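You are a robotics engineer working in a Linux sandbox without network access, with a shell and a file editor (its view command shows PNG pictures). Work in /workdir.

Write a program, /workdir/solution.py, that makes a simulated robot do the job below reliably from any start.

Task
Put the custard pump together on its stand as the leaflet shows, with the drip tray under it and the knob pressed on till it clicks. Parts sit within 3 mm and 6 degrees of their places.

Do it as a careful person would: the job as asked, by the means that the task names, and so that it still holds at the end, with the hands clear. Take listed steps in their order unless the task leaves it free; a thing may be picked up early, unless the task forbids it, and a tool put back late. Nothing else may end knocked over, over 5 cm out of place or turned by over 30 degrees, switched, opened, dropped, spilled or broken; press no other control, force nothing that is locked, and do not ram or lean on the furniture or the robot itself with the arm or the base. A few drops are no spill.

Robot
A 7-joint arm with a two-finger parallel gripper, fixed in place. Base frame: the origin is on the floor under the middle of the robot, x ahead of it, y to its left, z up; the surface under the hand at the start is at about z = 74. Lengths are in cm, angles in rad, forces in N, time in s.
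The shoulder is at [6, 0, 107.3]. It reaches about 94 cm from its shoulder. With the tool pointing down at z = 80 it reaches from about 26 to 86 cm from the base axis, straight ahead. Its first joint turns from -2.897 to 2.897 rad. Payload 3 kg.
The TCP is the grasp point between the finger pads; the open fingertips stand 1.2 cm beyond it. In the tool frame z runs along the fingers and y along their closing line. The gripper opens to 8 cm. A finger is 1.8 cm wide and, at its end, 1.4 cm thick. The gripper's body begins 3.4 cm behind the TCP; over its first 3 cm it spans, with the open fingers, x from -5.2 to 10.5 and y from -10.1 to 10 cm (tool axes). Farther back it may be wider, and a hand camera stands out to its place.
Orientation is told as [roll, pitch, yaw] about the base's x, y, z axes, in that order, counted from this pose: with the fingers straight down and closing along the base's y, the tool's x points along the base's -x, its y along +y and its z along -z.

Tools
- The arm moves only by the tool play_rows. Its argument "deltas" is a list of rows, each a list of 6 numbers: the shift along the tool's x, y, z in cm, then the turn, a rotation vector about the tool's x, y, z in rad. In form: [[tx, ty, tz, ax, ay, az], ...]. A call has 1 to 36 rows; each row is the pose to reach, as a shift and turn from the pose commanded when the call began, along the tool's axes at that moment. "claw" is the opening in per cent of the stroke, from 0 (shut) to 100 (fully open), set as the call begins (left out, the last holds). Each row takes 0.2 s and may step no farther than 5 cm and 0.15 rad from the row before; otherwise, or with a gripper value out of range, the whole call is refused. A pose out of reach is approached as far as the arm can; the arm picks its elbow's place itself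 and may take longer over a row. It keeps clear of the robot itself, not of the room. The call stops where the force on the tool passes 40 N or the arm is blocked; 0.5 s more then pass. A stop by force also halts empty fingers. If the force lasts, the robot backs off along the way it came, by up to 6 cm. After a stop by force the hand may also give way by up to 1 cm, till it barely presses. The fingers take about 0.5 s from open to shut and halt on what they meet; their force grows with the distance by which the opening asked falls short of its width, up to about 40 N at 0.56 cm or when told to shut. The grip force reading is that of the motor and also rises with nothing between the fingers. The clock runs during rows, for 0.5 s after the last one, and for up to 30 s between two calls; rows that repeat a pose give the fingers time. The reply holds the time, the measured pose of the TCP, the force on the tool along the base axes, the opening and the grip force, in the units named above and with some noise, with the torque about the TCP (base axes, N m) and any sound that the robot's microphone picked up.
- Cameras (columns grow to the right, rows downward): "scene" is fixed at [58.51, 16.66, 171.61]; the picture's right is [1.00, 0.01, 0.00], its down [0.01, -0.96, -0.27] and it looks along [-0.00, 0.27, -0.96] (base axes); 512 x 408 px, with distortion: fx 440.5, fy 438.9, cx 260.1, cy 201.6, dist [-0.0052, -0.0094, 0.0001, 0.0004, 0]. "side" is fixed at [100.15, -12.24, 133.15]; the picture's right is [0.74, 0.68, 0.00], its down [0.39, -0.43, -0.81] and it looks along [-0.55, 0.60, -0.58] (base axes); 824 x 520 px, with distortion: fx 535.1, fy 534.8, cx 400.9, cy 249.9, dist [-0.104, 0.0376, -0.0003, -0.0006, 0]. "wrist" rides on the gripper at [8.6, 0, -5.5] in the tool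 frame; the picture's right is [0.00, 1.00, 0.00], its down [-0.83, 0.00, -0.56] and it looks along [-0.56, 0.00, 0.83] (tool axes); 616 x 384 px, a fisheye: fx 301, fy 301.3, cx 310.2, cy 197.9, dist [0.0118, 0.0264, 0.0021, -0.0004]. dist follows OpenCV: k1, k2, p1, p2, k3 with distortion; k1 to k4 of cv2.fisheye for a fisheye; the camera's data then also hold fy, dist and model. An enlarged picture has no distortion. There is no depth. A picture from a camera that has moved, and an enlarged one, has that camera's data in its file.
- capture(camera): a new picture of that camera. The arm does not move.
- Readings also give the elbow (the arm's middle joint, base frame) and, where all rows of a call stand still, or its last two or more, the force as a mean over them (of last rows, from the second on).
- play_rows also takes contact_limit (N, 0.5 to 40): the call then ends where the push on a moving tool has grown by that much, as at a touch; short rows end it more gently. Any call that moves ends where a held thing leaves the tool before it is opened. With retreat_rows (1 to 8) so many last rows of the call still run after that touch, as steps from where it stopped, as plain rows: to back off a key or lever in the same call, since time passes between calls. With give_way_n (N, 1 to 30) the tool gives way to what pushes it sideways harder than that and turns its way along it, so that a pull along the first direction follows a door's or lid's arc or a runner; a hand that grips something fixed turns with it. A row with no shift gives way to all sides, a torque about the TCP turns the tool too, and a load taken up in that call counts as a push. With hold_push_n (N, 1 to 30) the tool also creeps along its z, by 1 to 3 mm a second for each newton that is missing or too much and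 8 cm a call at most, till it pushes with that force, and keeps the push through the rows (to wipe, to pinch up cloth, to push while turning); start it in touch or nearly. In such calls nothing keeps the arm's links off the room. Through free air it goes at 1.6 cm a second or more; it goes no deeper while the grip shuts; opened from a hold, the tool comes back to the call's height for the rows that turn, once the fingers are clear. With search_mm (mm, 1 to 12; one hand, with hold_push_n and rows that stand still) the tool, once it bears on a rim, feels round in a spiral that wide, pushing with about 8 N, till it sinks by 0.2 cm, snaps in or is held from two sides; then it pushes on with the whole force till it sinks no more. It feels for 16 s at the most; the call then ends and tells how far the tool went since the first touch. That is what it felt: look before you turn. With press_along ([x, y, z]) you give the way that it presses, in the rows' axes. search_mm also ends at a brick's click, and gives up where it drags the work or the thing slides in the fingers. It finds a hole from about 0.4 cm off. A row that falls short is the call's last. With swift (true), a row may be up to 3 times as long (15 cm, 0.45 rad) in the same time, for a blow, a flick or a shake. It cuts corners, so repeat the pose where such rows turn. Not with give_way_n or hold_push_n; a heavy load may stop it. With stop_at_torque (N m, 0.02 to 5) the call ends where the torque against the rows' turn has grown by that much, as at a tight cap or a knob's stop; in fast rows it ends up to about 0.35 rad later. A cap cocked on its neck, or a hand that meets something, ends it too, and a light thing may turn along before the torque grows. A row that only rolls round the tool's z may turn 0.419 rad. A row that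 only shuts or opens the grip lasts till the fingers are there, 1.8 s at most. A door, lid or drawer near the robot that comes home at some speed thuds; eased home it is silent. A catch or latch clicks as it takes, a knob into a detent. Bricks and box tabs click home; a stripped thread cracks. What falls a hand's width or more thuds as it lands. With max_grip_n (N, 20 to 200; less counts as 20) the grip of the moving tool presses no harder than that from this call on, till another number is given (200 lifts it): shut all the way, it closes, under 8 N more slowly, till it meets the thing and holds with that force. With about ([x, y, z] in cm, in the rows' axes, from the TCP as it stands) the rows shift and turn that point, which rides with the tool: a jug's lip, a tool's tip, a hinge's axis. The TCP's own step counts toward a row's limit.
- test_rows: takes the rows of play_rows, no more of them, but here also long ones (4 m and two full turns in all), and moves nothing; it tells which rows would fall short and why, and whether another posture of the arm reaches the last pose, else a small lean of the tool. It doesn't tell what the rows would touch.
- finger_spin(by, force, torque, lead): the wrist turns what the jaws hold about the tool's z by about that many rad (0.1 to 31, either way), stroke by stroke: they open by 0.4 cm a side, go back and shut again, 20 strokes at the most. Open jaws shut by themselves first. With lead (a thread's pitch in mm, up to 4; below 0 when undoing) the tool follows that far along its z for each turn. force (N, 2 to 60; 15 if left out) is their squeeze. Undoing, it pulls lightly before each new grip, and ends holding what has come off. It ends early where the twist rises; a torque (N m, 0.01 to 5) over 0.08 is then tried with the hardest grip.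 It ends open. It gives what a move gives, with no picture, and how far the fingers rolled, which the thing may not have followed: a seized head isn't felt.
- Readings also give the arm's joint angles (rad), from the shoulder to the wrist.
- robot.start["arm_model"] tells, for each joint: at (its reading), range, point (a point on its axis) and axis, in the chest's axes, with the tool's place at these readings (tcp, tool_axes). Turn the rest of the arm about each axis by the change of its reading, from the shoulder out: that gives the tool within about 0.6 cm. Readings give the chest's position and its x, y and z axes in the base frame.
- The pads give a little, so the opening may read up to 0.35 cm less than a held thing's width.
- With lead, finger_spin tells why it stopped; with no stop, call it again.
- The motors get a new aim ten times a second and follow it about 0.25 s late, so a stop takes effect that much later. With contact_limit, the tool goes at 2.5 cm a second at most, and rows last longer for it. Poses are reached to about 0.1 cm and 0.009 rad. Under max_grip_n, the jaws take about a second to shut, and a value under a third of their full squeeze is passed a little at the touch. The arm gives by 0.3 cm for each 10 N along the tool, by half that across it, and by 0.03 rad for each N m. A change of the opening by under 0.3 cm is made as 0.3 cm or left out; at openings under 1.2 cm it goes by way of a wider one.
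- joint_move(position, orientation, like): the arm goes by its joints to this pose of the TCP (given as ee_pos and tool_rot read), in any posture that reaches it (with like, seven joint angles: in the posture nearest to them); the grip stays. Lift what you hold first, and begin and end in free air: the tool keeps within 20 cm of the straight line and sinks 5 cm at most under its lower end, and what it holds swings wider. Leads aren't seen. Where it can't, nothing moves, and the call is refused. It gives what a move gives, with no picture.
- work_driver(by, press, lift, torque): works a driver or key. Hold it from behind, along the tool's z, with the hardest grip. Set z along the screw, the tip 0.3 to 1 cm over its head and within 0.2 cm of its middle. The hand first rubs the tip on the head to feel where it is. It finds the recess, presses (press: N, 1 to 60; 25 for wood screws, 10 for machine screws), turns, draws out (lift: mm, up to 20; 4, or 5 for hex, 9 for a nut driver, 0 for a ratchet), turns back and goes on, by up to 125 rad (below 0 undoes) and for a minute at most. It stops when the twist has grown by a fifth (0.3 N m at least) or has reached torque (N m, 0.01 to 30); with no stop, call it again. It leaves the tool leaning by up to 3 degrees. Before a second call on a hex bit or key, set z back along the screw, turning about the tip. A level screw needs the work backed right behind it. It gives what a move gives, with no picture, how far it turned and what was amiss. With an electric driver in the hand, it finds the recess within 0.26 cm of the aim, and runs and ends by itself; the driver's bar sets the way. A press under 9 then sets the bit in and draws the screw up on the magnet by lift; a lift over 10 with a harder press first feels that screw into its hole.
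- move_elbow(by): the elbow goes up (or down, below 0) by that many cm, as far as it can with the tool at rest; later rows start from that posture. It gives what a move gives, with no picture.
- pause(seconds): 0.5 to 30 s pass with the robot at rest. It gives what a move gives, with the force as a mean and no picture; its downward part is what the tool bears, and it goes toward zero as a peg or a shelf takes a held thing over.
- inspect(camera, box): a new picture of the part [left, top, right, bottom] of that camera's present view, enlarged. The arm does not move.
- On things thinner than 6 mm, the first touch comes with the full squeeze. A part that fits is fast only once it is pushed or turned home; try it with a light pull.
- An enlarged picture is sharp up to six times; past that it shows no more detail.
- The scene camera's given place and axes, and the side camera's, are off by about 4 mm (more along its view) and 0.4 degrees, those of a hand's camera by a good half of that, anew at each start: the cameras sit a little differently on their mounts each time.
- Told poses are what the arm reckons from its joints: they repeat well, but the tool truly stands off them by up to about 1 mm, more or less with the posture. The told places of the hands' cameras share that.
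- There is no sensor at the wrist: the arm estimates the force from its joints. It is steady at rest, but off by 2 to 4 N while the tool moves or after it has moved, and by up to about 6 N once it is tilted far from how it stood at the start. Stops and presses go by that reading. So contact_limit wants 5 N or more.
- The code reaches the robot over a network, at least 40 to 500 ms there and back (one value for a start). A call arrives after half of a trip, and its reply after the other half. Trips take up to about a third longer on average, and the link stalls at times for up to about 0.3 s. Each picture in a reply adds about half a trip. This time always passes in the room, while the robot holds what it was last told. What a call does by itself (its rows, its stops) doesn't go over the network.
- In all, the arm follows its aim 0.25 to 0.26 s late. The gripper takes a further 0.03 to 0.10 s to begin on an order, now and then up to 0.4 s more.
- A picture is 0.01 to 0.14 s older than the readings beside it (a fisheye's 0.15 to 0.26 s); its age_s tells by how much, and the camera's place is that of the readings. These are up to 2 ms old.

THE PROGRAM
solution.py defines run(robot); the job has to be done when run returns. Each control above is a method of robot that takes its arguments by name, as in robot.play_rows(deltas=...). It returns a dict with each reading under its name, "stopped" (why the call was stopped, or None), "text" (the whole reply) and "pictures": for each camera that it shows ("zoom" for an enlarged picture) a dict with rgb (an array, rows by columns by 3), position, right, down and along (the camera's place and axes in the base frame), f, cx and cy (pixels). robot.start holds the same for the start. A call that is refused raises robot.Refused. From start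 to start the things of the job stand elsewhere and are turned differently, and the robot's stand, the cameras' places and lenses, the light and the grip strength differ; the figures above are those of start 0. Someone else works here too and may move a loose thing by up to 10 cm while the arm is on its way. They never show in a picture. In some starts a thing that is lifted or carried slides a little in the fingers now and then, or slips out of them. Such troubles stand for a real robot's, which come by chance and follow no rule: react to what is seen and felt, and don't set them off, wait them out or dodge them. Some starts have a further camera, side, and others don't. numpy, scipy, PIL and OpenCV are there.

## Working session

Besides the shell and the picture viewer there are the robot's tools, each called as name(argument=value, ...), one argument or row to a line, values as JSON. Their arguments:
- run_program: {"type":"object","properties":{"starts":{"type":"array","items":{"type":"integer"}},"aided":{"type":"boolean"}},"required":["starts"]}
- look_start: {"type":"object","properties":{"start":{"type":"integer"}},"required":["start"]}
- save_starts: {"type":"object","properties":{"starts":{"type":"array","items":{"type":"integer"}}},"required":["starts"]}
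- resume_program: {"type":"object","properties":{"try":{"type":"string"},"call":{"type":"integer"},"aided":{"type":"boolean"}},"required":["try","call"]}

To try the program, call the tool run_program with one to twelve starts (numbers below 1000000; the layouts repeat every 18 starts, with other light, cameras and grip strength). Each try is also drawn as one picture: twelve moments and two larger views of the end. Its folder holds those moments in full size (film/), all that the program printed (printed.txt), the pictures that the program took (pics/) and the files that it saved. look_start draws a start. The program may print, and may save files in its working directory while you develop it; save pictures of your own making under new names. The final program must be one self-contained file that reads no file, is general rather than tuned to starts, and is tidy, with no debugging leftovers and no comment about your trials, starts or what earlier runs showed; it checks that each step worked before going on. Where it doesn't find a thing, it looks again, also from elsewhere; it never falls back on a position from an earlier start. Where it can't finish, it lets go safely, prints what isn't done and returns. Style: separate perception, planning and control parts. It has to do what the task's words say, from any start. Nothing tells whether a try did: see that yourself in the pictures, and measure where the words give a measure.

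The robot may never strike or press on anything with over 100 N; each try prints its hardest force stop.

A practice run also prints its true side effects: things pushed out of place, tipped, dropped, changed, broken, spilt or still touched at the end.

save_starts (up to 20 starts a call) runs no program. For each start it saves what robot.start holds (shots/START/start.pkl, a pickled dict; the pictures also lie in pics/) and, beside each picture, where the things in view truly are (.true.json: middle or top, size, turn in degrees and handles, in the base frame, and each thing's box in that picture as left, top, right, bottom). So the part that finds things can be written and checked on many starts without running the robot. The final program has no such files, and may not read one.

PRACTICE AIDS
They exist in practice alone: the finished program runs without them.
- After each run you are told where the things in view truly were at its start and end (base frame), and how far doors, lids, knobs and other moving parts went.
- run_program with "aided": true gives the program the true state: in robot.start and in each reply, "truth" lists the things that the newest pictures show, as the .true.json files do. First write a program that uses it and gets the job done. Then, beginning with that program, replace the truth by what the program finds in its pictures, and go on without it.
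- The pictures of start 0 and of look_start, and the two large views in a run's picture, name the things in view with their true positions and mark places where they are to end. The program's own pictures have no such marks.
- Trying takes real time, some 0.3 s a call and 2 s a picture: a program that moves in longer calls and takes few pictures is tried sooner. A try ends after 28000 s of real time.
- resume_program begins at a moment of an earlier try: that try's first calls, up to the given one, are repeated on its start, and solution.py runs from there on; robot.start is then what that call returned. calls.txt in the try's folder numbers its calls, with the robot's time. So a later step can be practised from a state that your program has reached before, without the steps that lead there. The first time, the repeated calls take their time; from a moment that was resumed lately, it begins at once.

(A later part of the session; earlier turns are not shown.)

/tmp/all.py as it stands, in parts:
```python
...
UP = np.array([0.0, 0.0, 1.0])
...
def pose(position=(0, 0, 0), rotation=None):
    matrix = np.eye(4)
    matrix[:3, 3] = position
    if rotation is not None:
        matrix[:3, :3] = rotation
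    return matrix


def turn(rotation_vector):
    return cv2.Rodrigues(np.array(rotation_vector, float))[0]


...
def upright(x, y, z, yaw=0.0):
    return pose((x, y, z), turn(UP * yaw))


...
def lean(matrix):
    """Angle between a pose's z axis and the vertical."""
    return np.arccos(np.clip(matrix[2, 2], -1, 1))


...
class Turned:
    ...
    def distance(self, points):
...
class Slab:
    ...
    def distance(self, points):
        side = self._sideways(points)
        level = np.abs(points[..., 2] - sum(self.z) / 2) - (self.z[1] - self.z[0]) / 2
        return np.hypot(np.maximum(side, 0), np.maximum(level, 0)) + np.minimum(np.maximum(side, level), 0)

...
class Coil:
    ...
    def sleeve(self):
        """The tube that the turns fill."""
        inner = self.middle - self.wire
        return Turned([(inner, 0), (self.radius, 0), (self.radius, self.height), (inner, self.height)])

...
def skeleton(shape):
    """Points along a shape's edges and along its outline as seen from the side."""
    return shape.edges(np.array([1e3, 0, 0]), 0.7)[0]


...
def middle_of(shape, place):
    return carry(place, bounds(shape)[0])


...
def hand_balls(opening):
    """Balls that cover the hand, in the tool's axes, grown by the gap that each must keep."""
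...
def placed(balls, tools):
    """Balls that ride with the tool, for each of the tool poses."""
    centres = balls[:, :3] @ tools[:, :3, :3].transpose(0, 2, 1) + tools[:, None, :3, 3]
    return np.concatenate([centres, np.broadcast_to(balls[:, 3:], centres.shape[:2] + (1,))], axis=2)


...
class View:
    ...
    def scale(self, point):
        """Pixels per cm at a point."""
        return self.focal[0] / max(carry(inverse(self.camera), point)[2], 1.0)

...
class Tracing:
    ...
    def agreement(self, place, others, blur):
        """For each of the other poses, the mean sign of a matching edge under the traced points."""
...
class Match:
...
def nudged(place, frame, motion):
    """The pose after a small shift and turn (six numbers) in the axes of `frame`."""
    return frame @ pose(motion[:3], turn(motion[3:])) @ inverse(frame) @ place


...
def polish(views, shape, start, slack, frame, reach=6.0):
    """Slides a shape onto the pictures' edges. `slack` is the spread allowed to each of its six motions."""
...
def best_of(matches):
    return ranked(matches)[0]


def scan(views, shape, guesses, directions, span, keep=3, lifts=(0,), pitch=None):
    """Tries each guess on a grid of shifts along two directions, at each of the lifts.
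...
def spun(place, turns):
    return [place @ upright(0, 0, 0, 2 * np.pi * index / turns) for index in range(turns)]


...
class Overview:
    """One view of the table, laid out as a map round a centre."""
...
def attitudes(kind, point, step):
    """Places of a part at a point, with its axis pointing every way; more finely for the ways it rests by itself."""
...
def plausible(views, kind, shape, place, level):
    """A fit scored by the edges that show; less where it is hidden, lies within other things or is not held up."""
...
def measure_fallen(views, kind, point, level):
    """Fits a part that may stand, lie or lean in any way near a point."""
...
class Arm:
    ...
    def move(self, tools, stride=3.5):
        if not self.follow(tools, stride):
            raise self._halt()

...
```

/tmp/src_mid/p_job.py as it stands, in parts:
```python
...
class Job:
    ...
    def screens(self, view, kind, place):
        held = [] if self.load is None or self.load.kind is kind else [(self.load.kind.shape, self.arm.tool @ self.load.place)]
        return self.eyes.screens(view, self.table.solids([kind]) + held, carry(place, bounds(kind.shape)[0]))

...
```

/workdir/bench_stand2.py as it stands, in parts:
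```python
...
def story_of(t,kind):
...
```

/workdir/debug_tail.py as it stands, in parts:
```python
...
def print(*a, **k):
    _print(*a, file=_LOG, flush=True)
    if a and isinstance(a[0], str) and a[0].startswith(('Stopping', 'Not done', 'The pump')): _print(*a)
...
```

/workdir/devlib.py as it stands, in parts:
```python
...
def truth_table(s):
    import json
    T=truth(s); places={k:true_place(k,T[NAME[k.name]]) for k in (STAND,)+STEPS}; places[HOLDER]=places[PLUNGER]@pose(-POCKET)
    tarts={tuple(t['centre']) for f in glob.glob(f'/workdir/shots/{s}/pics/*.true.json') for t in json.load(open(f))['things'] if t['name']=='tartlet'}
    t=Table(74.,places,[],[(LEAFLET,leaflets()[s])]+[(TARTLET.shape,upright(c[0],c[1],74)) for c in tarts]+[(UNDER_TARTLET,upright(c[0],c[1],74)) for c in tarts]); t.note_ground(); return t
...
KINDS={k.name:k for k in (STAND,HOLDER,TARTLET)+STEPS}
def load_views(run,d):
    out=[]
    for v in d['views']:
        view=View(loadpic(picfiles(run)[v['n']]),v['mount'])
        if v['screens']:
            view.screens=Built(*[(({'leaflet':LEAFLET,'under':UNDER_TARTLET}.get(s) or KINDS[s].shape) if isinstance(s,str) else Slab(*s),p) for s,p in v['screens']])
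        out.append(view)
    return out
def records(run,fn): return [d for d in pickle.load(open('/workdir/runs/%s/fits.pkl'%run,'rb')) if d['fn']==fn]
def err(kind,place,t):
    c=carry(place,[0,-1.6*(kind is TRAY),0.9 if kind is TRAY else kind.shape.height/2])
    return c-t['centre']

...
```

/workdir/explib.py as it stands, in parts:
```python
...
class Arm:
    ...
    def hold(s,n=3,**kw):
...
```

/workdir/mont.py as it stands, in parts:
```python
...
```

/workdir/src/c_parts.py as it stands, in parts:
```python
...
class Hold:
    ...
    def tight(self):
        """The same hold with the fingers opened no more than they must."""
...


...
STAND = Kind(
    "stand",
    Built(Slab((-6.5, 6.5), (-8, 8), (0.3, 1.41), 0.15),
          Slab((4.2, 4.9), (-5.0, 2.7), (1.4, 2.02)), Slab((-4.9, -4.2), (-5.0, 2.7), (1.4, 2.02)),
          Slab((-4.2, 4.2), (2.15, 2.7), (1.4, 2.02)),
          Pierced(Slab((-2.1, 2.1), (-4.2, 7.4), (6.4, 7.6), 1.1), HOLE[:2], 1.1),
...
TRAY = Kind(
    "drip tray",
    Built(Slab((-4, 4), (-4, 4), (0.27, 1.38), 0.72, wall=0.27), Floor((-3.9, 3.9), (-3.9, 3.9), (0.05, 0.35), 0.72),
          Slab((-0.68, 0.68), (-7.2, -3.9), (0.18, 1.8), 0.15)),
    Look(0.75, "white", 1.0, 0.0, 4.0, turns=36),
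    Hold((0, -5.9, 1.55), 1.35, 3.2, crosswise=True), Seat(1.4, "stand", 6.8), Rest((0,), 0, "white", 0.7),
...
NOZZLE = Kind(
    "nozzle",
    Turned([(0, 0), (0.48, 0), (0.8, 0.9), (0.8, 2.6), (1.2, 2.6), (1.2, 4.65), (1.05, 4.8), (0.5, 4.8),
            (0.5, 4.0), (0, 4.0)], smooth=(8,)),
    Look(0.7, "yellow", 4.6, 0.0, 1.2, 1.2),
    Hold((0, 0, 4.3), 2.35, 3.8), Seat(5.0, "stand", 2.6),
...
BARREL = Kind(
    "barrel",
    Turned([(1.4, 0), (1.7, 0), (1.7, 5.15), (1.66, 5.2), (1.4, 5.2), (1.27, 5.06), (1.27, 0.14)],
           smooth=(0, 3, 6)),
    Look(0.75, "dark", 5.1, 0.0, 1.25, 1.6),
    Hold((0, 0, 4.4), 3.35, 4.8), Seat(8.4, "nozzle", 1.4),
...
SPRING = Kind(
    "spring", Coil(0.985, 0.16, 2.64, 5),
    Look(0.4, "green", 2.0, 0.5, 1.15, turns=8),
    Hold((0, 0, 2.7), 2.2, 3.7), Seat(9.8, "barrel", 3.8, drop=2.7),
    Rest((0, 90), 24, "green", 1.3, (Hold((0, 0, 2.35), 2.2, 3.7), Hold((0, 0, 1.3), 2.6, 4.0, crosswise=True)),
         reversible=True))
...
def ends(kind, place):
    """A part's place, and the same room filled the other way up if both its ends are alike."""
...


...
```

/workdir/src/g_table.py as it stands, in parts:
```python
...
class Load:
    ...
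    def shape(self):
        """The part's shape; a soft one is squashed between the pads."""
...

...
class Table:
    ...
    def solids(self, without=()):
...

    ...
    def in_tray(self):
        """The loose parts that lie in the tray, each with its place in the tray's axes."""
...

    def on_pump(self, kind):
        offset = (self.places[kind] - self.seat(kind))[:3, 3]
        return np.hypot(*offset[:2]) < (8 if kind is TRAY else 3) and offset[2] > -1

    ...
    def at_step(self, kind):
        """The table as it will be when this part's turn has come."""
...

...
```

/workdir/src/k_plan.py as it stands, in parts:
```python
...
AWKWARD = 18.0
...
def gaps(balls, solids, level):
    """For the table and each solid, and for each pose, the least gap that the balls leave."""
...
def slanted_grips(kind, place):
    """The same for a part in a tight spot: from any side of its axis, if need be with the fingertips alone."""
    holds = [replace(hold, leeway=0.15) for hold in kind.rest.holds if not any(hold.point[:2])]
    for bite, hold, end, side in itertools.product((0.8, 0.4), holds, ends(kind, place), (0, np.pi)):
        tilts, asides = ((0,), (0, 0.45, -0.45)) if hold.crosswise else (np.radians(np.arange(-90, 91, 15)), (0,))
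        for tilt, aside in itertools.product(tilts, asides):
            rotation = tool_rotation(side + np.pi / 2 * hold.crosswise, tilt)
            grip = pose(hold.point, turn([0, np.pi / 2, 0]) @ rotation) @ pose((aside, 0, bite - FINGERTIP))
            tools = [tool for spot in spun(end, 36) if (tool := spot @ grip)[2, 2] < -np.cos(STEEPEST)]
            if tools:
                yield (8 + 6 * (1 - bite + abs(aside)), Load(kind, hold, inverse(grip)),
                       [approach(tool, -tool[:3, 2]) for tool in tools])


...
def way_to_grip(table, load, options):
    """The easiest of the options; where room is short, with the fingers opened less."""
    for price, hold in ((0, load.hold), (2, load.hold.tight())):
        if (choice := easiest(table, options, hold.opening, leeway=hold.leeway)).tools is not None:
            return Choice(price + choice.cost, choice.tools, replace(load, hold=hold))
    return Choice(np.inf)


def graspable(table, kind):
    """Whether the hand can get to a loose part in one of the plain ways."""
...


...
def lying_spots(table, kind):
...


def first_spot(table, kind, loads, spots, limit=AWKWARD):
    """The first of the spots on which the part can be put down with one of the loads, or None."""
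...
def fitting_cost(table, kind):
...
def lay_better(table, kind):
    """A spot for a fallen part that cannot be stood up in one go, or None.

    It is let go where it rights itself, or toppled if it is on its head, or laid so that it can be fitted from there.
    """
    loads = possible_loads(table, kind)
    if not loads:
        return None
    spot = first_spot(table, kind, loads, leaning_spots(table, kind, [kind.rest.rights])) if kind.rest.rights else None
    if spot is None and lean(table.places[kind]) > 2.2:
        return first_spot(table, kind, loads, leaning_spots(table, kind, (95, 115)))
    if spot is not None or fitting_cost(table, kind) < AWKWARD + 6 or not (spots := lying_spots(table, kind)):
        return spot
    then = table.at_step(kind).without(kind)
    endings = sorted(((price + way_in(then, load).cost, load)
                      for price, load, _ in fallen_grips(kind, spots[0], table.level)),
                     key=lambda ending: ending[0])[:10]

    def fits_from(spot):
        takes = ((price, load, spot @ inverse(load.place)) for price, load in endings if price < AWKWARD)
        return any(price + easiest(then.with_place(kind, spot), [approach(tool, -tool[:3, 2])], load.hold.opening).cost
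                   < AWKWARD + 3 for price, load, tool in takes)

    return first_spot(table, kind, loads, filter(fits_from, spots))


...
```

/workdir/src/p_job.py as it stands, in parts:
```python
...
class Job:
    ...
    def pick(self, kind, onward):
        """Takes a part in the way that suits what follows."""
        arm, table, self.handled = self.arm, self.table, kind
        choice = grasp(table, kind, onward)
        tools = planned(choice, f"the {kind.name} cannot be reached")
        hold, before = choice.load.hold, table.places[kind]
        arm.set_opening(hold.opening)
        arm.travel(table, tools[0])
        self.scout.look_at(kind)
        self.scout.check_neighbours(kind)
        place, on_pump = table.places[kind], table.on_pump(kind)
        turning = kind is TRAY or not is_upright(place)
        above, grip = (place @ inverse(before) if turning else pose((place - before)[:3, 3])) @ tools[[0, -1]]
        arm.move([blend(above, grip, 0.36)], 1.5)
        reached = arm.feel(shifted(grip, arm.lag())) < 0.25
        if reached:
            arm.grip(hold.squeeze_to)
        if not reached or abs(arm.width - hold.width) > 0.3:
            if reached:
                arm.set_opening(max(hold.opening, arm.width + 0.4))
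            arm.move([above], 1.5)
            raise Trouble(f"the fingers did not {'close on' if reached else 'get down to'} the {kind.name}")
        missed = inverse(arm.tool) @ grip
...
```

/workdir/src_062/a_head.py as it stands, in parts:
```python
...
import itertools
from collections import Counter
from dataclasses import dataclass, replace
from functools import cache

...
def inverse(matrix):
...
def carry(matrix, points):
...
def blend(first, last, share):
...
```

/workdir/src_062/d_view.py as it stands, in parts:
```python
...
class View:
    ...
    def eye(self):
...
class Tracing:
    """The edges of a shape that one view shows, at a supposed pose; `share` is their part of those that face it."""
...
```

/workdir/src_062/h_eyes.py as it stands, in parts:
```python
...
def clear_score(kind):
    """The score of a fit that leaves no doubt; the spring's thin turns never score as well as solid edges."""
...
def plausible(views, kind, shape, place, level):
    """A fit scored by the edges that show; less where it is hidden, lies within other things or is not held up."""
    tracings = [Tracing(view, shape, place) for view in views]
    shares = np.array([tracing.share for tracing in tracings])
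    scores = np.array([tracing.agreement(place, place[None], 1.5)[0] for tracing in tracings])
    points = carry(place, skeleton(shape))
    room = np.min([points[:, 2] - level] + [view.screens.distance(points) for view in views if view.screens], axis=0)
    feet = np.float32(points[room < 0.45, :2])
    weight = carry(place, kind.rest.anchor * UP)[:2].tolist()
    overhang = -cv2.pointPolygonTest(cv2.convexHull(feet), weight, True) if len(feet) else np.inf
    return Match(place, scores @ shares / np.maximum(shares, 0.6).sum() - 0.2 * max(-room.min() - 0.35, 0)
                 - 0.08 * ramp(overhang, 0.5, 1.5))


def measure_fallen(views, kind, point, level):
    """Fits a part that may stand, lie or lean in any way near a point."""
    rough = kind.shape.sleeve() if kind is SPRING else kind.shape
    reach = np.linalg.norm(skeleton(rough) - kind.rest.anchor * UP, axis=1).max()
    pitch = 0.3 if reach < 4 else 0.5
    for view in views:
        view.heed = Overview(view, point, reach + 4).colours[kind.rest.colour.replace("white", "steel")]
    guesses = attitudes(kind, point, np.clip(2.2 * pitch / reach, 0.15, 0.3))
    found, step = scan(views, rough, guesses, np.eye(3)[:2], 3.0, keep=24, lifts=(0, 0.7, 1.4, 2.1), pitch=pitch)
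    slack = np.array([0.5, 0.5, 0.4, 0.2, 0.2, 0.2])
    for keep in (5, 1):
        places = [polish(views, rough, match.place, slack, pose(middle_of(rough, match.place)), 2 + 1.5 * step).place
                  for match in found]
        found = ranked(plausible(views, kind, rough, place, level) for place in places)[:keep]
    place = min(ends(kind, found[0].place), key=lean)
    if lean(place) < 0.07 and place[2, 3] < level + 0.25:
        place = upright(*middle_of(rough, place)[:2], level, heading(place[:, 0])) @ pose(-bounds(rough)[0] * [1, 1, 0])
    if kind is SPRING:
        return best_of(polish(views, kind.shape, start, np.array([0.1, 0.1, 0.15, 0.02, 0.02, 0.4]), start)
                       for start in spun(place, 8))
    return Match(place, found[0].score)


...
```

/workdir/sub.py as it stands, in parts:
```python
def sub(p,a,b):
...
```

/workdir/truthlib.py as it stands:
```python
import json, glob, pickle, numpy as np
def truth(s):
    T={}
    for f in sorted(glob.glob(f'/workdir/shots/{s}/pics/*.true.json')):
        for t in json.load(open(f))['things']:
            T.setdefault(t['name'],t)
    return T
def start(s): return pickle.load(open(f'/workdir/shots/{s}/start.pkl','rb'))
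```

View /tmp/m.png

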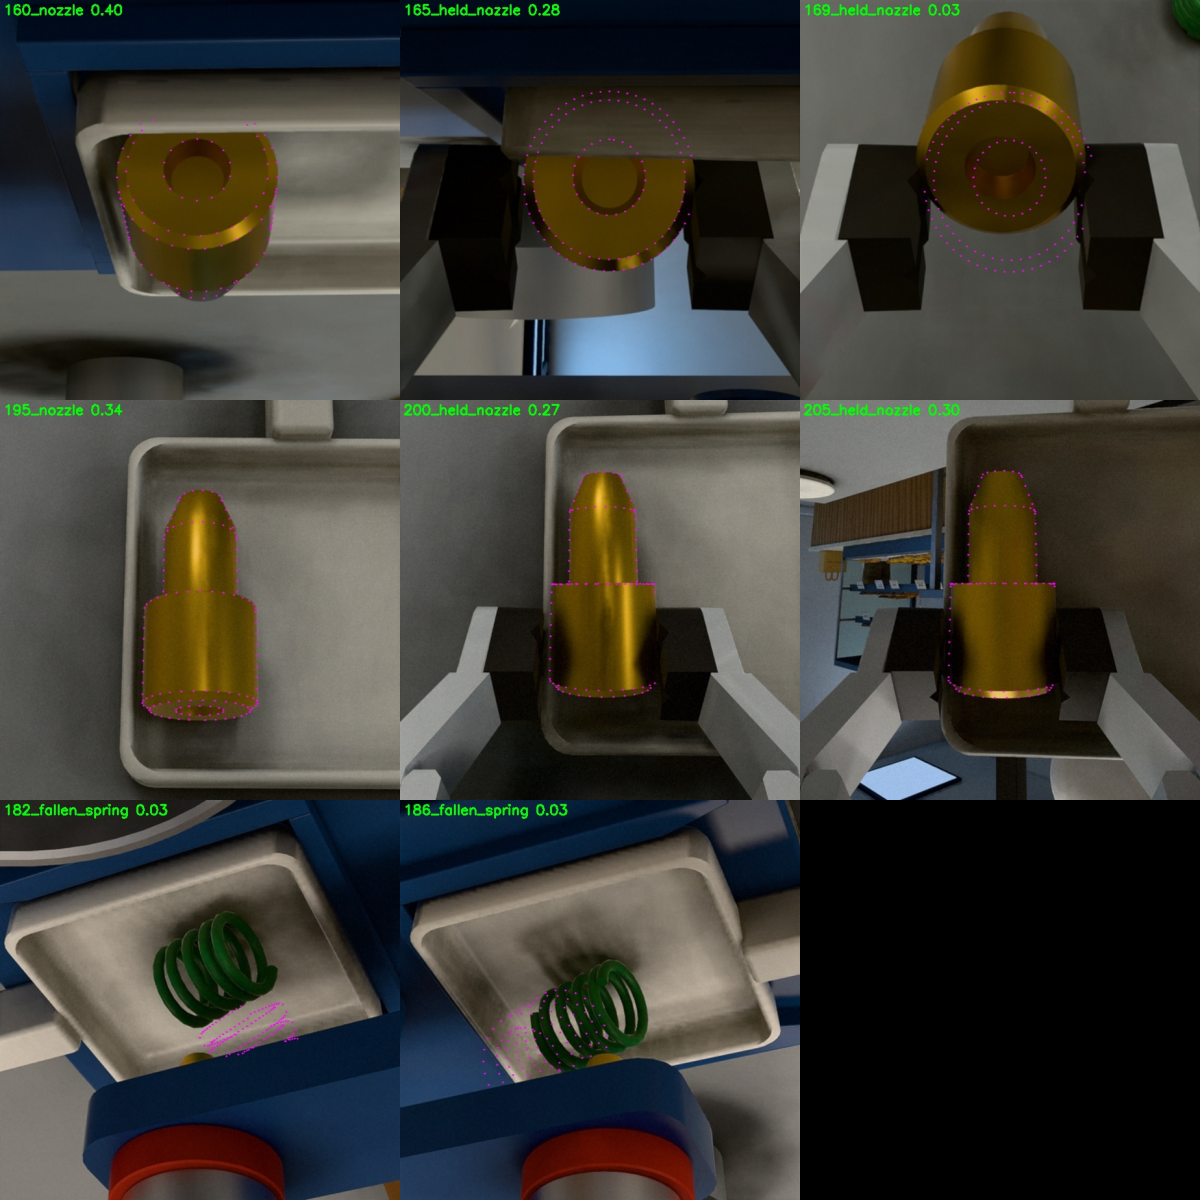

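```bash
cd /workdir && sed -n 88,143p src/d_view.py; cat test_fallen.py
```

```text
class Tracing:
    """The edges of a shape that one view shows, at a supposed pose; `share` is their part of those that face it."""

    def __init__(self, view, shape, place, count=260):
        self.view = view
        eye = carry(inverse(place), view.eye)
        finest = 2.0 / view.scale(place[:3, 3])
        spacing = max(len(skeleton(shape)) * 0.35 / count, finest)
        for _ in range(2):
            points, directions = shape.edges(eye, spacing)
            facing = ~hidden(points, eye, shape)
            shown = facing & view.shows(view.project(carry(place, points)), 4)
            if view.screens is not None and shown.any():
                shown[shown] = ~hidden(carry(place, points[shown]), view.eye, view.screens, 25.0)
            self.points, self.directions = points[shown], directions[shown]
            self.share = shown.sum() / max(facing.sum(), 1)
            if len(self.points) > 0.6 * count or spacing < 1.3 * finest:
                break
            spacing = max(spacing * max(len(self.points) / count, 0.15), finest)

    def pixels(self, place):
        return self.view.project(carry(place, self.points))

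    def normals(self, place):
        along = unit(self.view.project(carry(place, self.points + 0.01 * self.directions)) - self.pixels(place))
        return along[:, ::-1] * [1, -1]

    def agreement(self, place, others, blur):
        """For each of the other poses, the mean sign of a matching edge under the traced points."""
        if not len(self.points):
            return np.zeros(len(others))
        across, down = np.float32(self.normals(place)).T
        to_camera = inverse(self.view.camera) @ others
        local = self.points @ to_camera[:, :3, :3].transpose(0, 2, 1) + to_camera[:, None, :3, 3]
        xx, xy, yy = np.moveaxis(sample(self.view.slopes(blur), self.view.pixels(local)), -1, 0)
        strength = np.sqrt(xx + yy + 1e-6)
        aligned = (xx * across ** 2 + 2 * xy * across * down + yy * down ** 2) / strength ** 2
        return np.mean((aligned ** 4 - 0.27) * strength / (strength + 12), axis=1)

    def nearest_edges(self, place, reach):
        """Pixels, normals and weights of the best edge within reach of each traced point."""
        pixels, normals = self.pixels(place), self.normals(place)
        steps = np.arange(-np.ceil(reach) - 2, np.ceil(reach) + 2.1, 0.5)
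        lines = pixels[:, None] + steps[:, None] * normals[:, None]
        soft = self.view.softened(0.7)
        beside = normals[:, None, ::-1] * [1, -1]
        colours = np.mean([sample(soft, lines + side * beside) for side in (-2, -1, 0, 1, 2)], axis=0)
        slope = np.sqrt(np.mean((colours[:, 4:] - colours[:, :-4]) ** 2, axis=2))
        before, here, after = slope[:, :-2], slope[:, 1:-1], slope[:, 2:]
        steps = steps[3:-3]
        merit = np.where((here >= before) & (here > after), np.sqrt(here), 0) * np.exp(-(steps / reach) ** 2)
        best = (np.arange(len(pixels)), merit.argmax(axis=1))
        curve = np.minimum(before[best] - 2 * here[best] + after[best], -1e-6)
        offset = steps[best[1]] + np.clip(0.25 * (before[best] - after[best]) / curve, -0.5, 0.5)
        strength = np.where(merit[best] > 0, np.maximum(here[best] - 1.5, 0), 0)
        return pixels + offset[:, None] * normals, normals, strength / (strength + 6)
exec(open('/workdir/devlib.py').read())
ims=[]
for arg in sys.argv[1:]:
    run,*sel=arg.split(':')
    for d in records(run,'fallen'):
        n=d['views'][0]['n']
        if sel and str(n) not in sel and d['kind'].split()[-1] not in sel: continue
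        k=KINDS[d['kind']]; views=load_views(run,d); t0=time.time()
        m=measure_fallen(views,k,d['point'],d['level']); t=d['truth']
        print(run,n,k.name,'%.2f (was %.2f)'%(m.score,d['score']),'lead off %.1f'%np.linalg.norm(d['point'][:2]-t['centre'][:2]),'err',err(k,m.place,t),'tilt %.0f/%s'%(np.degrees(lean(m.place)),t['tilt']),'%.0fs'%(time.time()-t0),flush=True)
        for i,v in enumerate(views):
            im=draw(v,k.shape,m.place,'%d %.2f'%(n,m.score)); h=cv2.resize(np.uint8(255*v.heed),None,fx=.25,fy=.25); im[-h.shape[0]:,:h.shape[1]]=h[...,None]
            f='/tmp/tf_%s_%d_%d.jpg'%(run,n,i); cv2.imwrite(f,im); ims.append(f)
import subprocess; subprocess.run(['python3','/workdir/mont.py','/tmp/m.jpg','4','380']+ims[:16])
```

```bash
cd /workdir && python3 - <<'EOF'
from sub import sub
sub('a_head.py', "from collections import Counter\n", "from collections import Counter\nfrom copy import copy\n")
sub('h_eyes.py', '''    found, step = scan(views, rough, guesses, np.eye(3)[:2], 3.0, keep=24, lifts=(0, 0.7, 1.4, 2.1), pitch=pitch)
''', '''    grid = dict(directions=np.eye(3)[:2], span=3.0, keep=24, lifts=(0, 0.7, 1.4, 2.1), pitch=pitch)
    found, step = scan(views, rough, guesses, **grid)
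    if any(Tracing(view, rough, guesses[0]).share < 0.7 for view in views):
        found += scan([view.unscreened() for view in views], rough, guesses, **grid)[0]
''')
sub('k_plan.py', '''    """The easiest of the options; where room is short, with the fingers opened less."""
''', '''    """The easiest option that pinches no rim or rail too; where room is short, with the fingers opened less."""
    options = np.array(options)
    walls = table.solids(without=[kind for kind in table.places if kind not in (STAND, TRAY) or kind is load.kind])
    room = gaps(placed(hand_balls(load.hold.width), options[:, -1]), walls, -np.inf).min(axis=0)
    options = options[room > -0.05 - load.hold.leeway]
''')
sub('k_plan.py', '''    for price, hold in ((0, load.hold), (2, load.hold.tight())):
''', '''    for price, hold in ((0, load.hold), (2, load.hold.tight())) if len(options) else ():
''')
sub('k_plan.py', "itertools.product((0.8, 0.4), holds", "itertools.product((0.8, 0.35), holds")
sub('k_plan.py', "spun(end, 36) if (tool", "spun(end, 48) if (tool")
sub('p_job.py', '''        arm.move([blend(above, grip, 0.36)], 1.5)
''', '''        if not on_pump and TRAY in table.fitted and table.touches_tray(kind):
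            table.fitted.remove(TRAY)
        arm.move([blend(above, grip, 0.36)], 1.5)
''')
sub('p_job.py', '''        """Takes a part in the way that suits what follows."""''', '''        """Takes a part in the way that suits what follows. A tray that it lies against has to be checked anew."""''')
sub('g_table.py', '''    def on_pump(self, kind):''', '''    def touches_tray(self, kind):
        points = carry(inverse(self.places[TRAY]) @ self.places[kind], skeleton(kind.shape))
        return TRAY.shape.distance(points).min() < 0.5

    def on_pump(self, kind):''')
EOF
sed -n 1,60p src/d_view.py
```

```text
# ======================================================================================
# Perception: pictures and fitting shapes to their edges
# ======================================================================================

class View:
    """A picture with its camera.

    `mount` corrects the told camera pose, in the camera's axes; `screens` is a shape that hides what is behind it;
    `heed`, if set, tells for each pixel how far edges next to it count.
    """

    def __init__(self, picture, mount=None):
        self.rgb = np.ascontiguousarray(picture["rgb"][..., :3])
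        self.size = np.array(self.rgb.shape[1::-1])
        self.gain = float(np.clip(130 / (np.percentile(self.rgb[::8, ::8], 70) + 1), 1, 3))
        axes = np.column_stack([picture[name] for name in ("right", "down", "along")])
        self.told = pose(picture["position"], Rotation.from_matrix(axes).as_matrix())
        self.camera = self.told if mount is None else self.told @ mount
        self.focal = np.array([picture["f"], picture.get("fy", picture["f"])])
        self.middle = np.array([picture["cx"], picture["cy"]])
        self.lens = picture.get("model")
        self.dist = picture.get("dist")
        self.screens = self.heed = None
        self._slopes = {}

    @property
    def eye(self):
        return self.camera[:3, 3]

    def pixels(self, local):
        """Pixels of points given in the camera's axes."""
        flat = local[..., :2] / np.maximum(local[..., 2:], 1e-3)
        squared = np.sum(flat ** 2, axis=-1, keepdims=True)
        if self.lens == "fisheye":
            angle = np.arctan(np.sqrt(squared))
            bent = angle * (1 + sum(k * angle ** (2 * n + 2) for n, k in enumerate(self.dist)))
            flat = flat * bent / np.maximum(np.sqrt(squared), 1e-9)
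        elif self.lens:
            k1, k2, p1, p2, k3 = self.dist
            squared = np.minimum(squared, 1.5)
            skew = np.array([p2, p1])
            flat = (flat * (1 + squared * (k1 + squared * (k2 + squared * k3)) + 2 * (flat @ skew)[..., None])
                    + skew * squared)
        return flat * self.focal + self.middle

    def project(self, points):
        return self.pixels(carry(inverse(self.camera), points))

    def shows(self, pixels, margin=2):
        return np.all((pixels >= margin) & (pixels <= self.size - 1 - margin), axis=-1)

    def scale(self, point):
        """Pixels per cm at a point."""
        return self.focal[0] / max(carry(inverse(self.camera), point)[2], 1.0)

    def softened(self, blur):
        """The picture blurred and, where it is dim, brightened."""
        return cv2.GaussianBlur(np.float32(self.rgb) * self.gain, (0, 0), blur)
```

```bash
cd /workdir && python3 - <<'EOF'
from sub import sub
sub('d_view.py', '''    def pixels(self, local):
        """Pixels of points''', '''    def unscreened(self):
        bare = copy(self)
        bare.screens = None
        return bare

    def pixels(self, local):
        """Pixels of points''')
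EOF
cat > t_rim.py <<'EOF'
sys.argv=['x','none','[]'] if 0 else None
EOF
cat > t_rim.py <<'EOF'
import sys
which=sys.argv[1]; sys.argv=['x','none','[]']
exec(open('/workdir/bench_stand2.py').read())
kind=KINDS[which]; r={NOZZLE:1.2,SPRING:1.15,BARREL:1.7}[kind]
for seed in range(8):
    rng=np.random.default_rng(seed); t=truth_table(seed%18).at_step(kind); T=t.places[TRAY]
    q=rng.integers(4)*np.pi/2; F=T@upright(0,0,0,q); h=kind.shape.height/2
    t.places[kind]=F@pose((rng.uniform(-1,1)*(3.5-h),rng.choice([-1,1])*(3.72-r),0.35+r),turn([0,np.pi/2,0]))@pose(-h*UP)
    print(kind.name,seed,story_of(t,kind)[1],flush=True)
EOF
(timeout 550 sh -c 'python3 test_fallen.py 065_start103:182:210:211:212:213:214:215:216; python3 t_rim.py spring' > /tmp/a.txt 2>&1 & timeout 550 python3 t_rim.py nozzle > /tmp/b.txt 2>&1; wait); cat /tmp/a.txt /tmp/b.txt
```

```text
065_start103 182 spring 0.03 (was 0.03) lead off 1.1 err [ 1.56 -0.55  1.8 ] tilt 42/90 25s
spring 0 [2.6,-1.0,2.9]/90 > tray:0 > tray:0 fit inf FAIL loads=4 38s
spring 1 [-2.6,-0.0,2.9]/90 > tray:0 fit inf FAIL loads=2 18s
spring 2 [-2.6,-1.1,2.9]/90 > tray:0 fit inf FAIL loads=27 49s
spring 3 [-2.6,-0.9,2.9]/90 > tray:0 > tray:0 fit inf FAIL loads=4 78s
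spring 4 [-0.1,-4.6,2.9]/90 fit inf FAIL loads=0 34s
spring 5 [-1.3,-4.6,2.9]/90 > tray:0 fit inf FAIL loads=2 15s
spring 6 [-2.6,-2.7,2.9]/90 > 90s > 24 fit 4  17s
spring 7 [2.6,-3.7,2.9]/90 > tray:0 > knob:0 > plunger:0 > plunger:0 > plunger:0 > plunger:0 fit inf FAIL loads=2 169s
nozzle 0 [2.5,-1.5,3.0]/90 > tray:0 fit inf FAIL loads=13 18s
nozzle 1 [-2.5,-1.0,3.0]/90 > 90s > 0 fit 3  10s
nozzle 2 [-2.5,-1.6,3.0]/90 > tray:0 fit inf FAIL loads=9 17s
nozzle 3 [-2.5,-1.4,3.0]/90 > tray:0 fit inf FAIL loads=8 15s
nozzle 4 [-0.0,-4.5,3.0]/90 > 90s fit 14  19s
nozzle 5 [-0.7,-4.5,3.0]/90 > tray:0 fit inf FAIL loads=2 11s
nozzle 6 [-2.5,-2.3,3.0]/90 > tray:0 fit inf FAIL loads=13 19s
nozzle 7 [2.5,-2.9,3.0]/90 > tray:0 > knob:0 fit inf FAIL loads=12 27s
```

```bash
cd /workdir && python3 - <<'EOF'
from sub import sub
sub('k_plan.py', '''    It is let go where it rights itself, or toppled if it is on its head, or laid so that it can be fitted from there.
''', '''    It is let go where it rights itself, or toppled if it is on its head, or brought out of a tight spot,
    or laid so that it can be fitted from there.
''')
sub('k_plan.py', '''    if spot is not None or fitting_cost(table, kind) < AWKWARD + 6 or''', '''    if spot is None and (kind in table.in_tray() or not graspable(table, kind)):
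        return first_spot(table, kind, loads, lying_spots(table, kind))
    if spot is not None or fitting_cost(table, kind) < AWKWARD + 6 or''')
EOF
cat > t_sp.py <<'EOF'
exec(open('/workdir/devlib.py').read())
run='065_start103'; d=[d for d in records(run,'fallen') if d['views'][0]['n']==182][0]; views=load_views(run,d); t=d['truth']; print(t, d['point'])
kind=SPRING; rough=kind.shape.sleeve(); point=d['point']
reach = np.linalg.norm(skeleton(rough) - kind.rest.anchor * UP, axis=1).max()
for i,view in enumerate(views):
    view.heed = Overview(view, point, reach + 4).colours['green']; print(view.size, view.scale(point), view.heed.mean(), view.eye-point)
    cv2.imwrite('/tmp/h%d.png'%i,np.uint8(view.heed*255))
guesses = attitudes(kind, point, np.clip(2.2 * .3 / reach, 0.15, 0.3))
print([Tracing(v,rough,guesses[0]).share for v in views])
for vs in (views,[v.unscreened() for v in views]):
    found,step=scan(vs,rough,guesses,np.eye(3)[:2],3.0,keep=24,lifts=(0,.7,1.4,2.1),pitch=.3)
    for m in found[:5]:
        p=polish(views,rough,m.place,np.array([0.5, 0.5, 0.4, 0.2, 0.2, 0.2]),pose(middle_of(rough,m.place)),2+1.5*step).place
        print('%.2f'%m.score,err(kind,m.place,t),round(np.degrees(lean(m.place))),'->',err(kind,p,t),round(np.degrees(lean(p))),'%.2f'%plausible(views,kind,rough,p,74).score)
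EOF
(timeout 550 python3 t_sp.py > /tmp/a.txt 2>&1 & timeout 550 python3 t_rim.py nozzle > /tmp/b.txt 2>&1; wait); cat /tmp/a.txt /tmp/b.txt
```

```text
{'name': 'plunger spring', 'centre': [64.6, 32.1, 77.0], 'size': [2.3, 2.2, 2.6], 'yaw': -22.0, 'tilt': 90, 'foot_top_z': [75.9, 78.1]} [64.81 31.06 75.73]
[616 616] 55.755615517797835 0.049909513 [-8.91 18.37 16.36]
[616 616] 55.42813607823167 0.04613569 [  9.97 -17.86  16.17]
[np.float64(0.7832167832167832), np.float64(0.8666666666666667)]
0.43 [-0.08 -0.13 -0.28] 90 -> [-0.07 -0.06 -0.18] 87 0.10
0.42 [-0.11  0.15 -0.28] 90 -> [-0.19  0.24 -0.2 ] 86 0.10
0.40 [ 0.19 -0.16 -0.2 ] 86 -> [ 0.07 -0.07 -0.15] 77 0.11
0.40 [-0.11  0.14 -0.28] 90 -> [-0.15  0.2  -0.13] 87 0.09
0.39 [-0.08  0.17 -0.28] 90 -> [-0.15  0.2  -0.13] 94 0.09
0.43 [-0.08 -0.13 -0.28] 90 -> [-0.07 -0.06 -0.18] 87 0.10
0.42 [-0.11  0.15 -0.28] 90 -> [-0.19  0.24 -0.2 ] 86 0.10
0.40 [ 0.19 -0.16 -0.2 ] 86 -> [ 0.07 -0.07 -0.15] 77 0.11
0.39 [-0.11  0.14 -0.28] 90 -> [-0.15  0.2  -0.13] 87 0.09
0.38 [-0.08  0.17 -0.28] 90 -> [-0.15  0.2  -0.13] 94 0.09
nozzle 0 [2.5,-1.5,3.0]/90 > tray:0 > 90s > tray in > 0 fit 3  16s
nozzle 1 [-2.5,-1.0,3.0]/90 > 90s > 0 fit 3  6s
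nozzle 2 [-2.5,-1.6,3.0]/90 > tray:0 > 90s > tray in > 0 fit 3  15s
nozzle 3 [-2.5,-1.4,3.0]/90 > tray:0 > 90s > tray in > 0 fit 3  14s
nozzle 4 [-0.0,-4.5,3.0]/90 > 90s fit 14  15s
nozzle 5 [-0.7,-4.5,3.0]/90 > tray:0 > 90s > tray in > 90 > 0 fit 3  17s
nozzle 6 [-2.5,-2.3,3.0]/90 > tray:0 > 90s > tray in > 90 > 0 fit 3  27s
nozzle 7 [2.5,-2.9,3.0]/90 > tray:0 > 90s > knob:0 > tray in > 90 > 0 fit 3  27s
```

```bash
cd /workdir && cp src_062/d_view.py src_062/a_head.py src_062/h_eyes.py src/ && python3 - <<'EOF'
import glob,pickle,numpy as np
for f in sorted(glob.glob('runs/*/fits.pkl')):
    try: D=pickle.load(open(f,'rb'))
    except Exception: continue
    L=[str(d['views'][0]['n']) for d in D if d['fn']=='fallen' and d['kind']=='spring' and d['truth'] and np.linalg.norm(d['point'][:2]-d['truth']['centre'][:2])<3.3]
    if L: print(f.split('/')[1]+':'+':'.join(L), len(glob.glob(f[:-8]+'pics/*.png')))
EOF
grep -n "def sleeve" -A6 src/b_shapes.py
```

```text
022_start14:194 0
022_start16:456 0
022_start5:291 0
022_start8:941 0
023_start13:145 0
026_start18:363 0
026_start21:212:280 0
026_start24:730:794:869:913:1739 0
032_start18:188 0
046_start86:179:217 147
065_start103:182:218 92
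159:    def sleeve(self):
160-        """The tube that the turns fill."""
161-        inner = self.middle - self.wire
162-        return Turned([(inner, 0), (self.radius, 0), (self.radius, self.height), (inner, self.height)])
163-
164-    def distance(self, points):
165-        return np.hypot(np.maximum(np.hypot(points[..., 0], points[..., 1]) - self.radius, 0),
```

```bash
cd /workdir && python3 - <<'EOF'
from sub import sub
sub('h_eyes.py', '''    scores = np.array([tracing.agreement(place, place[None], 1.5)[0] for tracing in tracings])
''', '''    blur = 1.5 if shape is kind.shape else 5.0
    scores = np.array([tracing.agreement(place, place[None], blur)[0] for tracing in tracings])
''')
EOF
(python3 test_fallen.py 065_start103:182:218 > /tmp/a.txt 2>&1 & timeout 400 python3 t_rim.py spring > /tmp/b.txt 2>&1; wait); cat /tmp/a.txt /tmp/b.txt
```

```text
065_start103 182 spring 0.03 (was 0.03) lead off 1.1 err [ 1.56 -0.55  1.8 ] tilt 42/90 23s
065_start103 218 spring 0.03 (was 0.03) lead off 1.1 err [ 1.59 -0.27  1.81] tilt 43/90 24s
spring 0 [2.6,-1.0,2.9]/90 > tray:0 > 90s > tray:0 > tray in > 24 fit 4  30s
spring 1 [-2.6,-0.0,2.9]/90 > tray:0 > 90s > tray in > 24 fit 4  23s
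spring 2 [-2.6,-1.1,2.9]/90 > tray:0 > 90s > tray in > 24 fit 4  27s
spring 3 [-2.6,-0.9,2.9]/90 > tray:0 > 90s > tray:0 > tray in > 24 fit 4  29s
spring 4 [-0.1,-4.6,2.9]/90 fit inf FAIL loads=0 34s
spring 5 [-1.3,-4.6,2.9]/90 > tray:0 > 90s > tray in > 24 fit 4  22s
spring 6 [-2.6,-2.7,2.9]/90 > 90s > 24 fit 4  12s
spring 7 [2.6,-3.7,2.9]/90 > tray:0 > 90s > knob:0 > tray:0 > tray in > 24 fit 4  39s
```

```bash
cd /workdir && python3 - <<'EOF'
exec(open('/workdir/devlib.py').read())
run='065_start103'; d=[d for d in records(run,'fallen') if d['views'][0]['n']==182][0]; views=load_views(run,d); t=d['truth']
_p=plausible
def plausible(views,kind,shape,place,level):
    m=_p(views,kind,shape,place,level)
    tr=[Tracing(v,shape,place) for v in views]
    pts=carry(place,skeleton(shape)); room=views[0].screens.distance(pts)
    print(err(kind,place,t),round(np.degrees(lean(place))),'%.2f'%m.score,np.array([x.share for x in tr]),np.array([x.agreement(place,place[None],5.)[0] for x in tr]),'room %.2f'%room.min())
    return m
measure_fallen(views,SPRING,d['point'],d['level'])
EOF
```

```text
[-0.07 -0.06 -0.18] 87 0.17 [1.   0.97] [0.08 0.26] room -0.12
[-0.19  0.24 -0.2 ] 86 0.15 [0.95 0.92] [0.13 0.17] room -0.13
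[ 0.07 -0.07 -0.15] 77 0.18 [0.93 0.95] [0.22 0.14] room -0.12
[-0.15  0.2  -0.13] 87 0.15 [0.98 0.93] [0.14 0.17] room -0.09
[-0.15  0.2  -0.13] 94 0.15 [0.98 0.93] [0.14 0.17] room -0.09
[ 0.16  0.07 -0.12] 83 0.19 [0.96 1.  ] [0.2  0.17] room -0.15
[-0.46  0.57 -0.12] 84 0.10 [1.   0.74] [0.08 0.12] room -0.13
[-0.03  0.08 -0.1 ] 81 0.13 [1.   0.91] [0.07 0.19] room -0.13
[-0.73  0.84 -0.33] 88 0.14 [0.9  0.72] [0.08 0.22] room -0.13
[-0.07  0.18  0.16] 69 0.15 [0.97 0.78] [0.27 0.05] room -0.11
[-0.13  0.21  0.17] 66 0.12 [1.   0.73] [0.21 0.04] room -0.15
[-0.23  0.23  0.32] 55 0.14 [1.   0.67] [0.23 0.01] room -0.10
[ 1.62 -0.5   1.78] 43 0.27 [0.67 0.62] [0.49 0.03] room -0.15
[ 2.65 -2.27  0.28] 43 0.21 [0.63 0.93] [0.5  0.02] room -0.14
[-0.1   0.63  0.31] 48 0.21 [0.98 0.69] [0.27 0.13] room -0.14
[-0.12  0.51  0.26] 55 0.17 [0.99 0.61] [0.25 0.05] room -0.13
[ 0.12  0.03 -0.21] 82 0.18 [0.94 1.  ] [0.2  0.16] room -0.14
[-0.07 -0.32  0.16] 66 0.13 [1.   0.82] [0.2  0.07] room -0.15
[-0.16  0.33  0.33] 55 0.11 [1.   0.65] [ 0.19 -0.01] room -0.10
[ 0.01  0.07 -0.18] 85 0.15 [1.   0.94] [0.1  0.19] room -0.13
[ 0.16  0.02 -0.14] 85 0.15 [1.   0.92] [0.22 0.06] room -0.14
[ 0.22 -0.48  0.59] 92 0.02 [1.   0.82] [0.   0.21] room 0.62
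[-0.   -0.68 -0.25] 83 0.12 [0.93 1.  ] [0.18 0.05] room -0.13
[-0.49  0.95  0.97] 56 0.09 [1.   0.38] [0.22 0.02] room 0.24
[ 1.57 -0.55  1.81] 43 0.28 [0.67 0.62] [0.49 0.05] room -0.17
[ 2.66 -2.26  0.27] 42 0.21 [0.62 0.93] [0.49 0.02] room -0.13
[-0.08  0.63  0.29] 47 0.21 [0.98 0.67] [0.26 0.14] room -0.12
[ 0.15  0.05 -0.13] 83 0.18 [0.95 1.  ] [0.2  0.16] room -0.14
[ 0.07 -0.05 -0.09] 73 0.15 [0.93 0.9 ] [0.26 0.1 ] room -0.11
```

```bash
cd /workdir && cp src_062/h_eyes.py src/ && python3 - <<'EOF'
from sub import sub
sub('h_eyes.py', '''    slack = np.array([0.5, 0.5, 0.4, 0.2, 0.2, 0.2])
    for keep in (5, 1):''', '''    slack, likeliest = np.array([0.5, 0.5, 0.4, 0.2, 0.2, 0.2]), found[:3]
    for keep in (5, 1):''')
sub('h_eyes.py', '''        return best_of(polish(views, kind.shape, start, np.array([0.1, 0.1, 0.15, 0.02, 0.02, 0.4]), start)
                       for start in spun(place, 8))
    return Match(place, found[0].score)
''', '''        return measure_turns(views, [place, *(min(ends(kind, match.place), key=lean) for match in likeliest)])
    return Match(place, found[0].score)


def measure_turns(views, places):
    """Fits the spring's turns at one rough place after another, until no doubt is left."""
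    best, slack = Match(None, -np.inf), np.array([0.1, 0.1, 0.15, 0.02, 0.02, 0.4])
    for place in places:
        if best.score < clear_score(SPRING):
            best = best_of([best, *(polish(views, SPRING.shape, start, slack, start) for start in spun(place, 8))])
    return best
''')
EOF
python3 test_fallen.py 065_start103:182:218 046_start86:179
```

```text
065_start103 182 spring 0.11 (was 0.03) lead off 1.1 err [ 0.18 -0.16 -0.18] tilt 86/90 35s
065_start103 218 spring 0.11 (was 0.03) lead off 1.1 err [-0.13  0.15 -0.28] tilt 90/90 35s
046_start86 179 spring 0.20 (was 0.19) lead off 0.1 err [-0.05  0.07 -0.08] tilt 90/90 25s
```

```bash
cd /workdir && python3 - <<'EOF'
from sub import sub
sub('h_eyes.py', '''            best = best_of([best, *(polish(views, SPRING.shape, start, slack, start) for start in spun(place, 8))])
''', '''            found, _ = scan(views, SPRING.shape, spun(place, 8), np.eye(3)[:2], 0.3, keep=5,
                            lifts=np.linspace(-0.3, 0.3, 7), pitch=0.1)
            starts = spun(place, 8) + [match.place for match in found]
            best = best_of([best, *(polish(views, SPRING.shape, start, slack, start) for start in starts)])
''')
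EOF
python3 test_fallen.py 065_start103:182:218 046_start86:179
```

```text
065_start103 182 spring 0.13 (was 0.03) lead off 1.1 err [-0.   -0.15 -0.1 ] tilt 87/90 43s
065_start103 218 spring 0.13 (was 0.03) lead off 1.1 err [-0.19 -0.15 -0.09] tilt 90/90 43s
046_start86 179 spring 0.20 (was 0.19) lead off 0.1 err [-0.04  0.02 -0.01] tilt 86/90 20s
```

View /tmp/m.jpg

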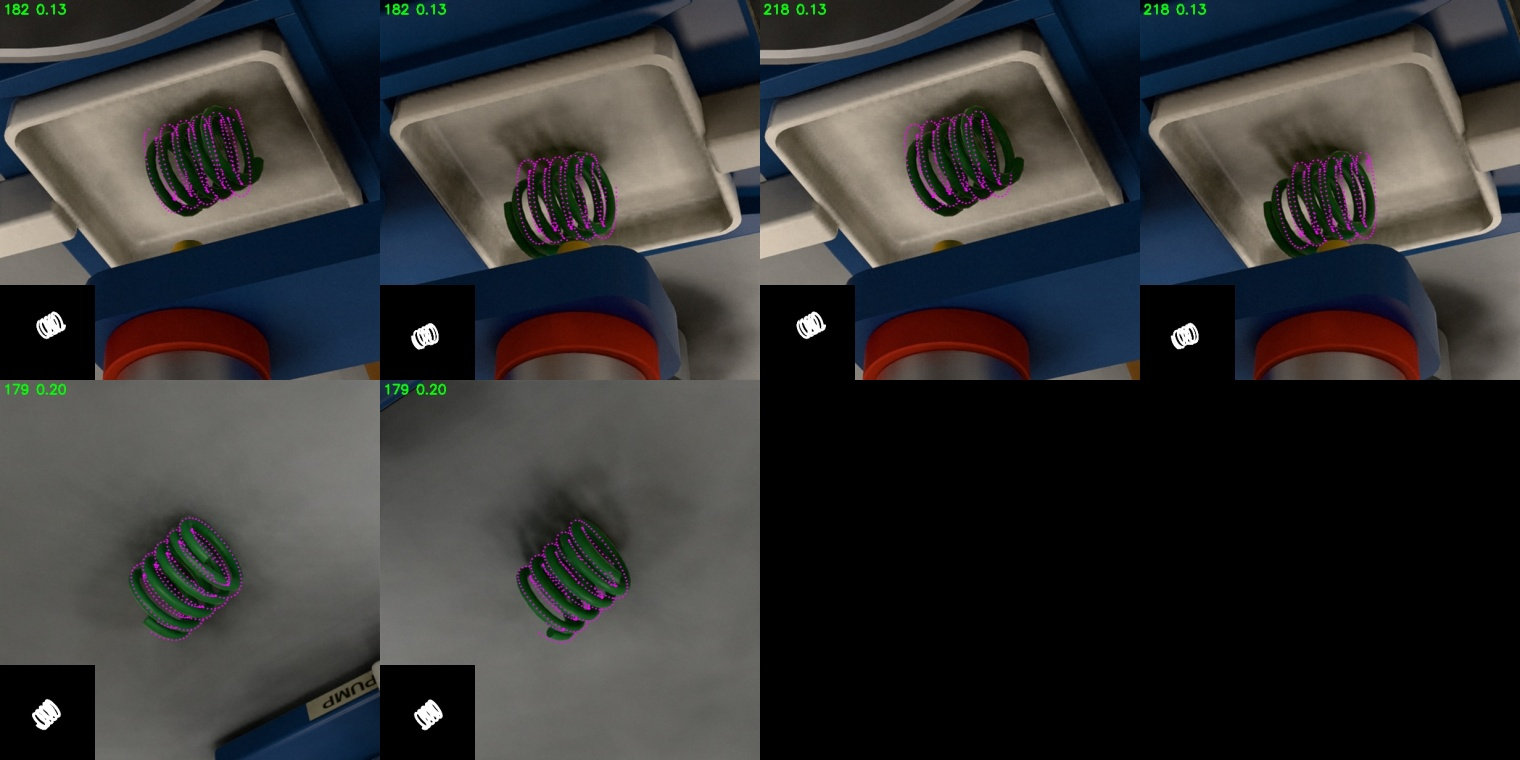

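```bash
cd /workdir && python3 - <<'EOF'
from sub import sub
sub('h_eyes.py', '''            found, _ = scan(views, SPRING.shape, spun(place, 8), np.eye(3)[:2], 0.3, keep=5,
                            lifts=np.linspace(-0.3, 0.3, 7), pitch=0.1)
''', '''            middle = place @ pose(SPRING.rest.anchor * UP)
            guesses = [guess for x, y in itertools.product(np.linspace(-0.24, 0.24, 5), repeat=2)
                       for guess in spun(nudged(place, middle, np.array([0, 0, 0, x, y, 0])), 6)]
            found, _ = scan(views, SPRING.shape, guesses, np.eye(3)[:2], 0.3, 6, np.linspace(-0.3, 0.3, 7), 0.1)
''')
EOF
python3 test_fallen.py 065_start103:182:218 046_start86:179; sed -n 140,158p src/b_shapes.py
```

```text
065_start103 182 spring 0.16 (was 0.03) lead off 1.1 err [-0.01  0.11  0.  ] tilt 100/90 69s
065_start103 218 spring 0.14 (was 0.03) lead off 1.1 err [-0.01 -0.19 -0.07] tilt 77/90 69s
046_start86 179 spring 0.20 (was 0.19) lead off 0.1 err [-0.06  0.01 -0.05] tilt 93/90 25s
        return self.shape.edges(eye, spacing)

    def _within(self, points):
        return self.radius - np.hypot(points[..., 0] - self.centre[0], points[..., 1] - self.centre[1])


@dataclass(eq=False)
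class Coil:
    """A wire wound about z, ending above the x axis."""

    middle: float
    wire: float
    height: float
    turns: float

    @property
    def radius(self):
        return self.middle + self.wire
```

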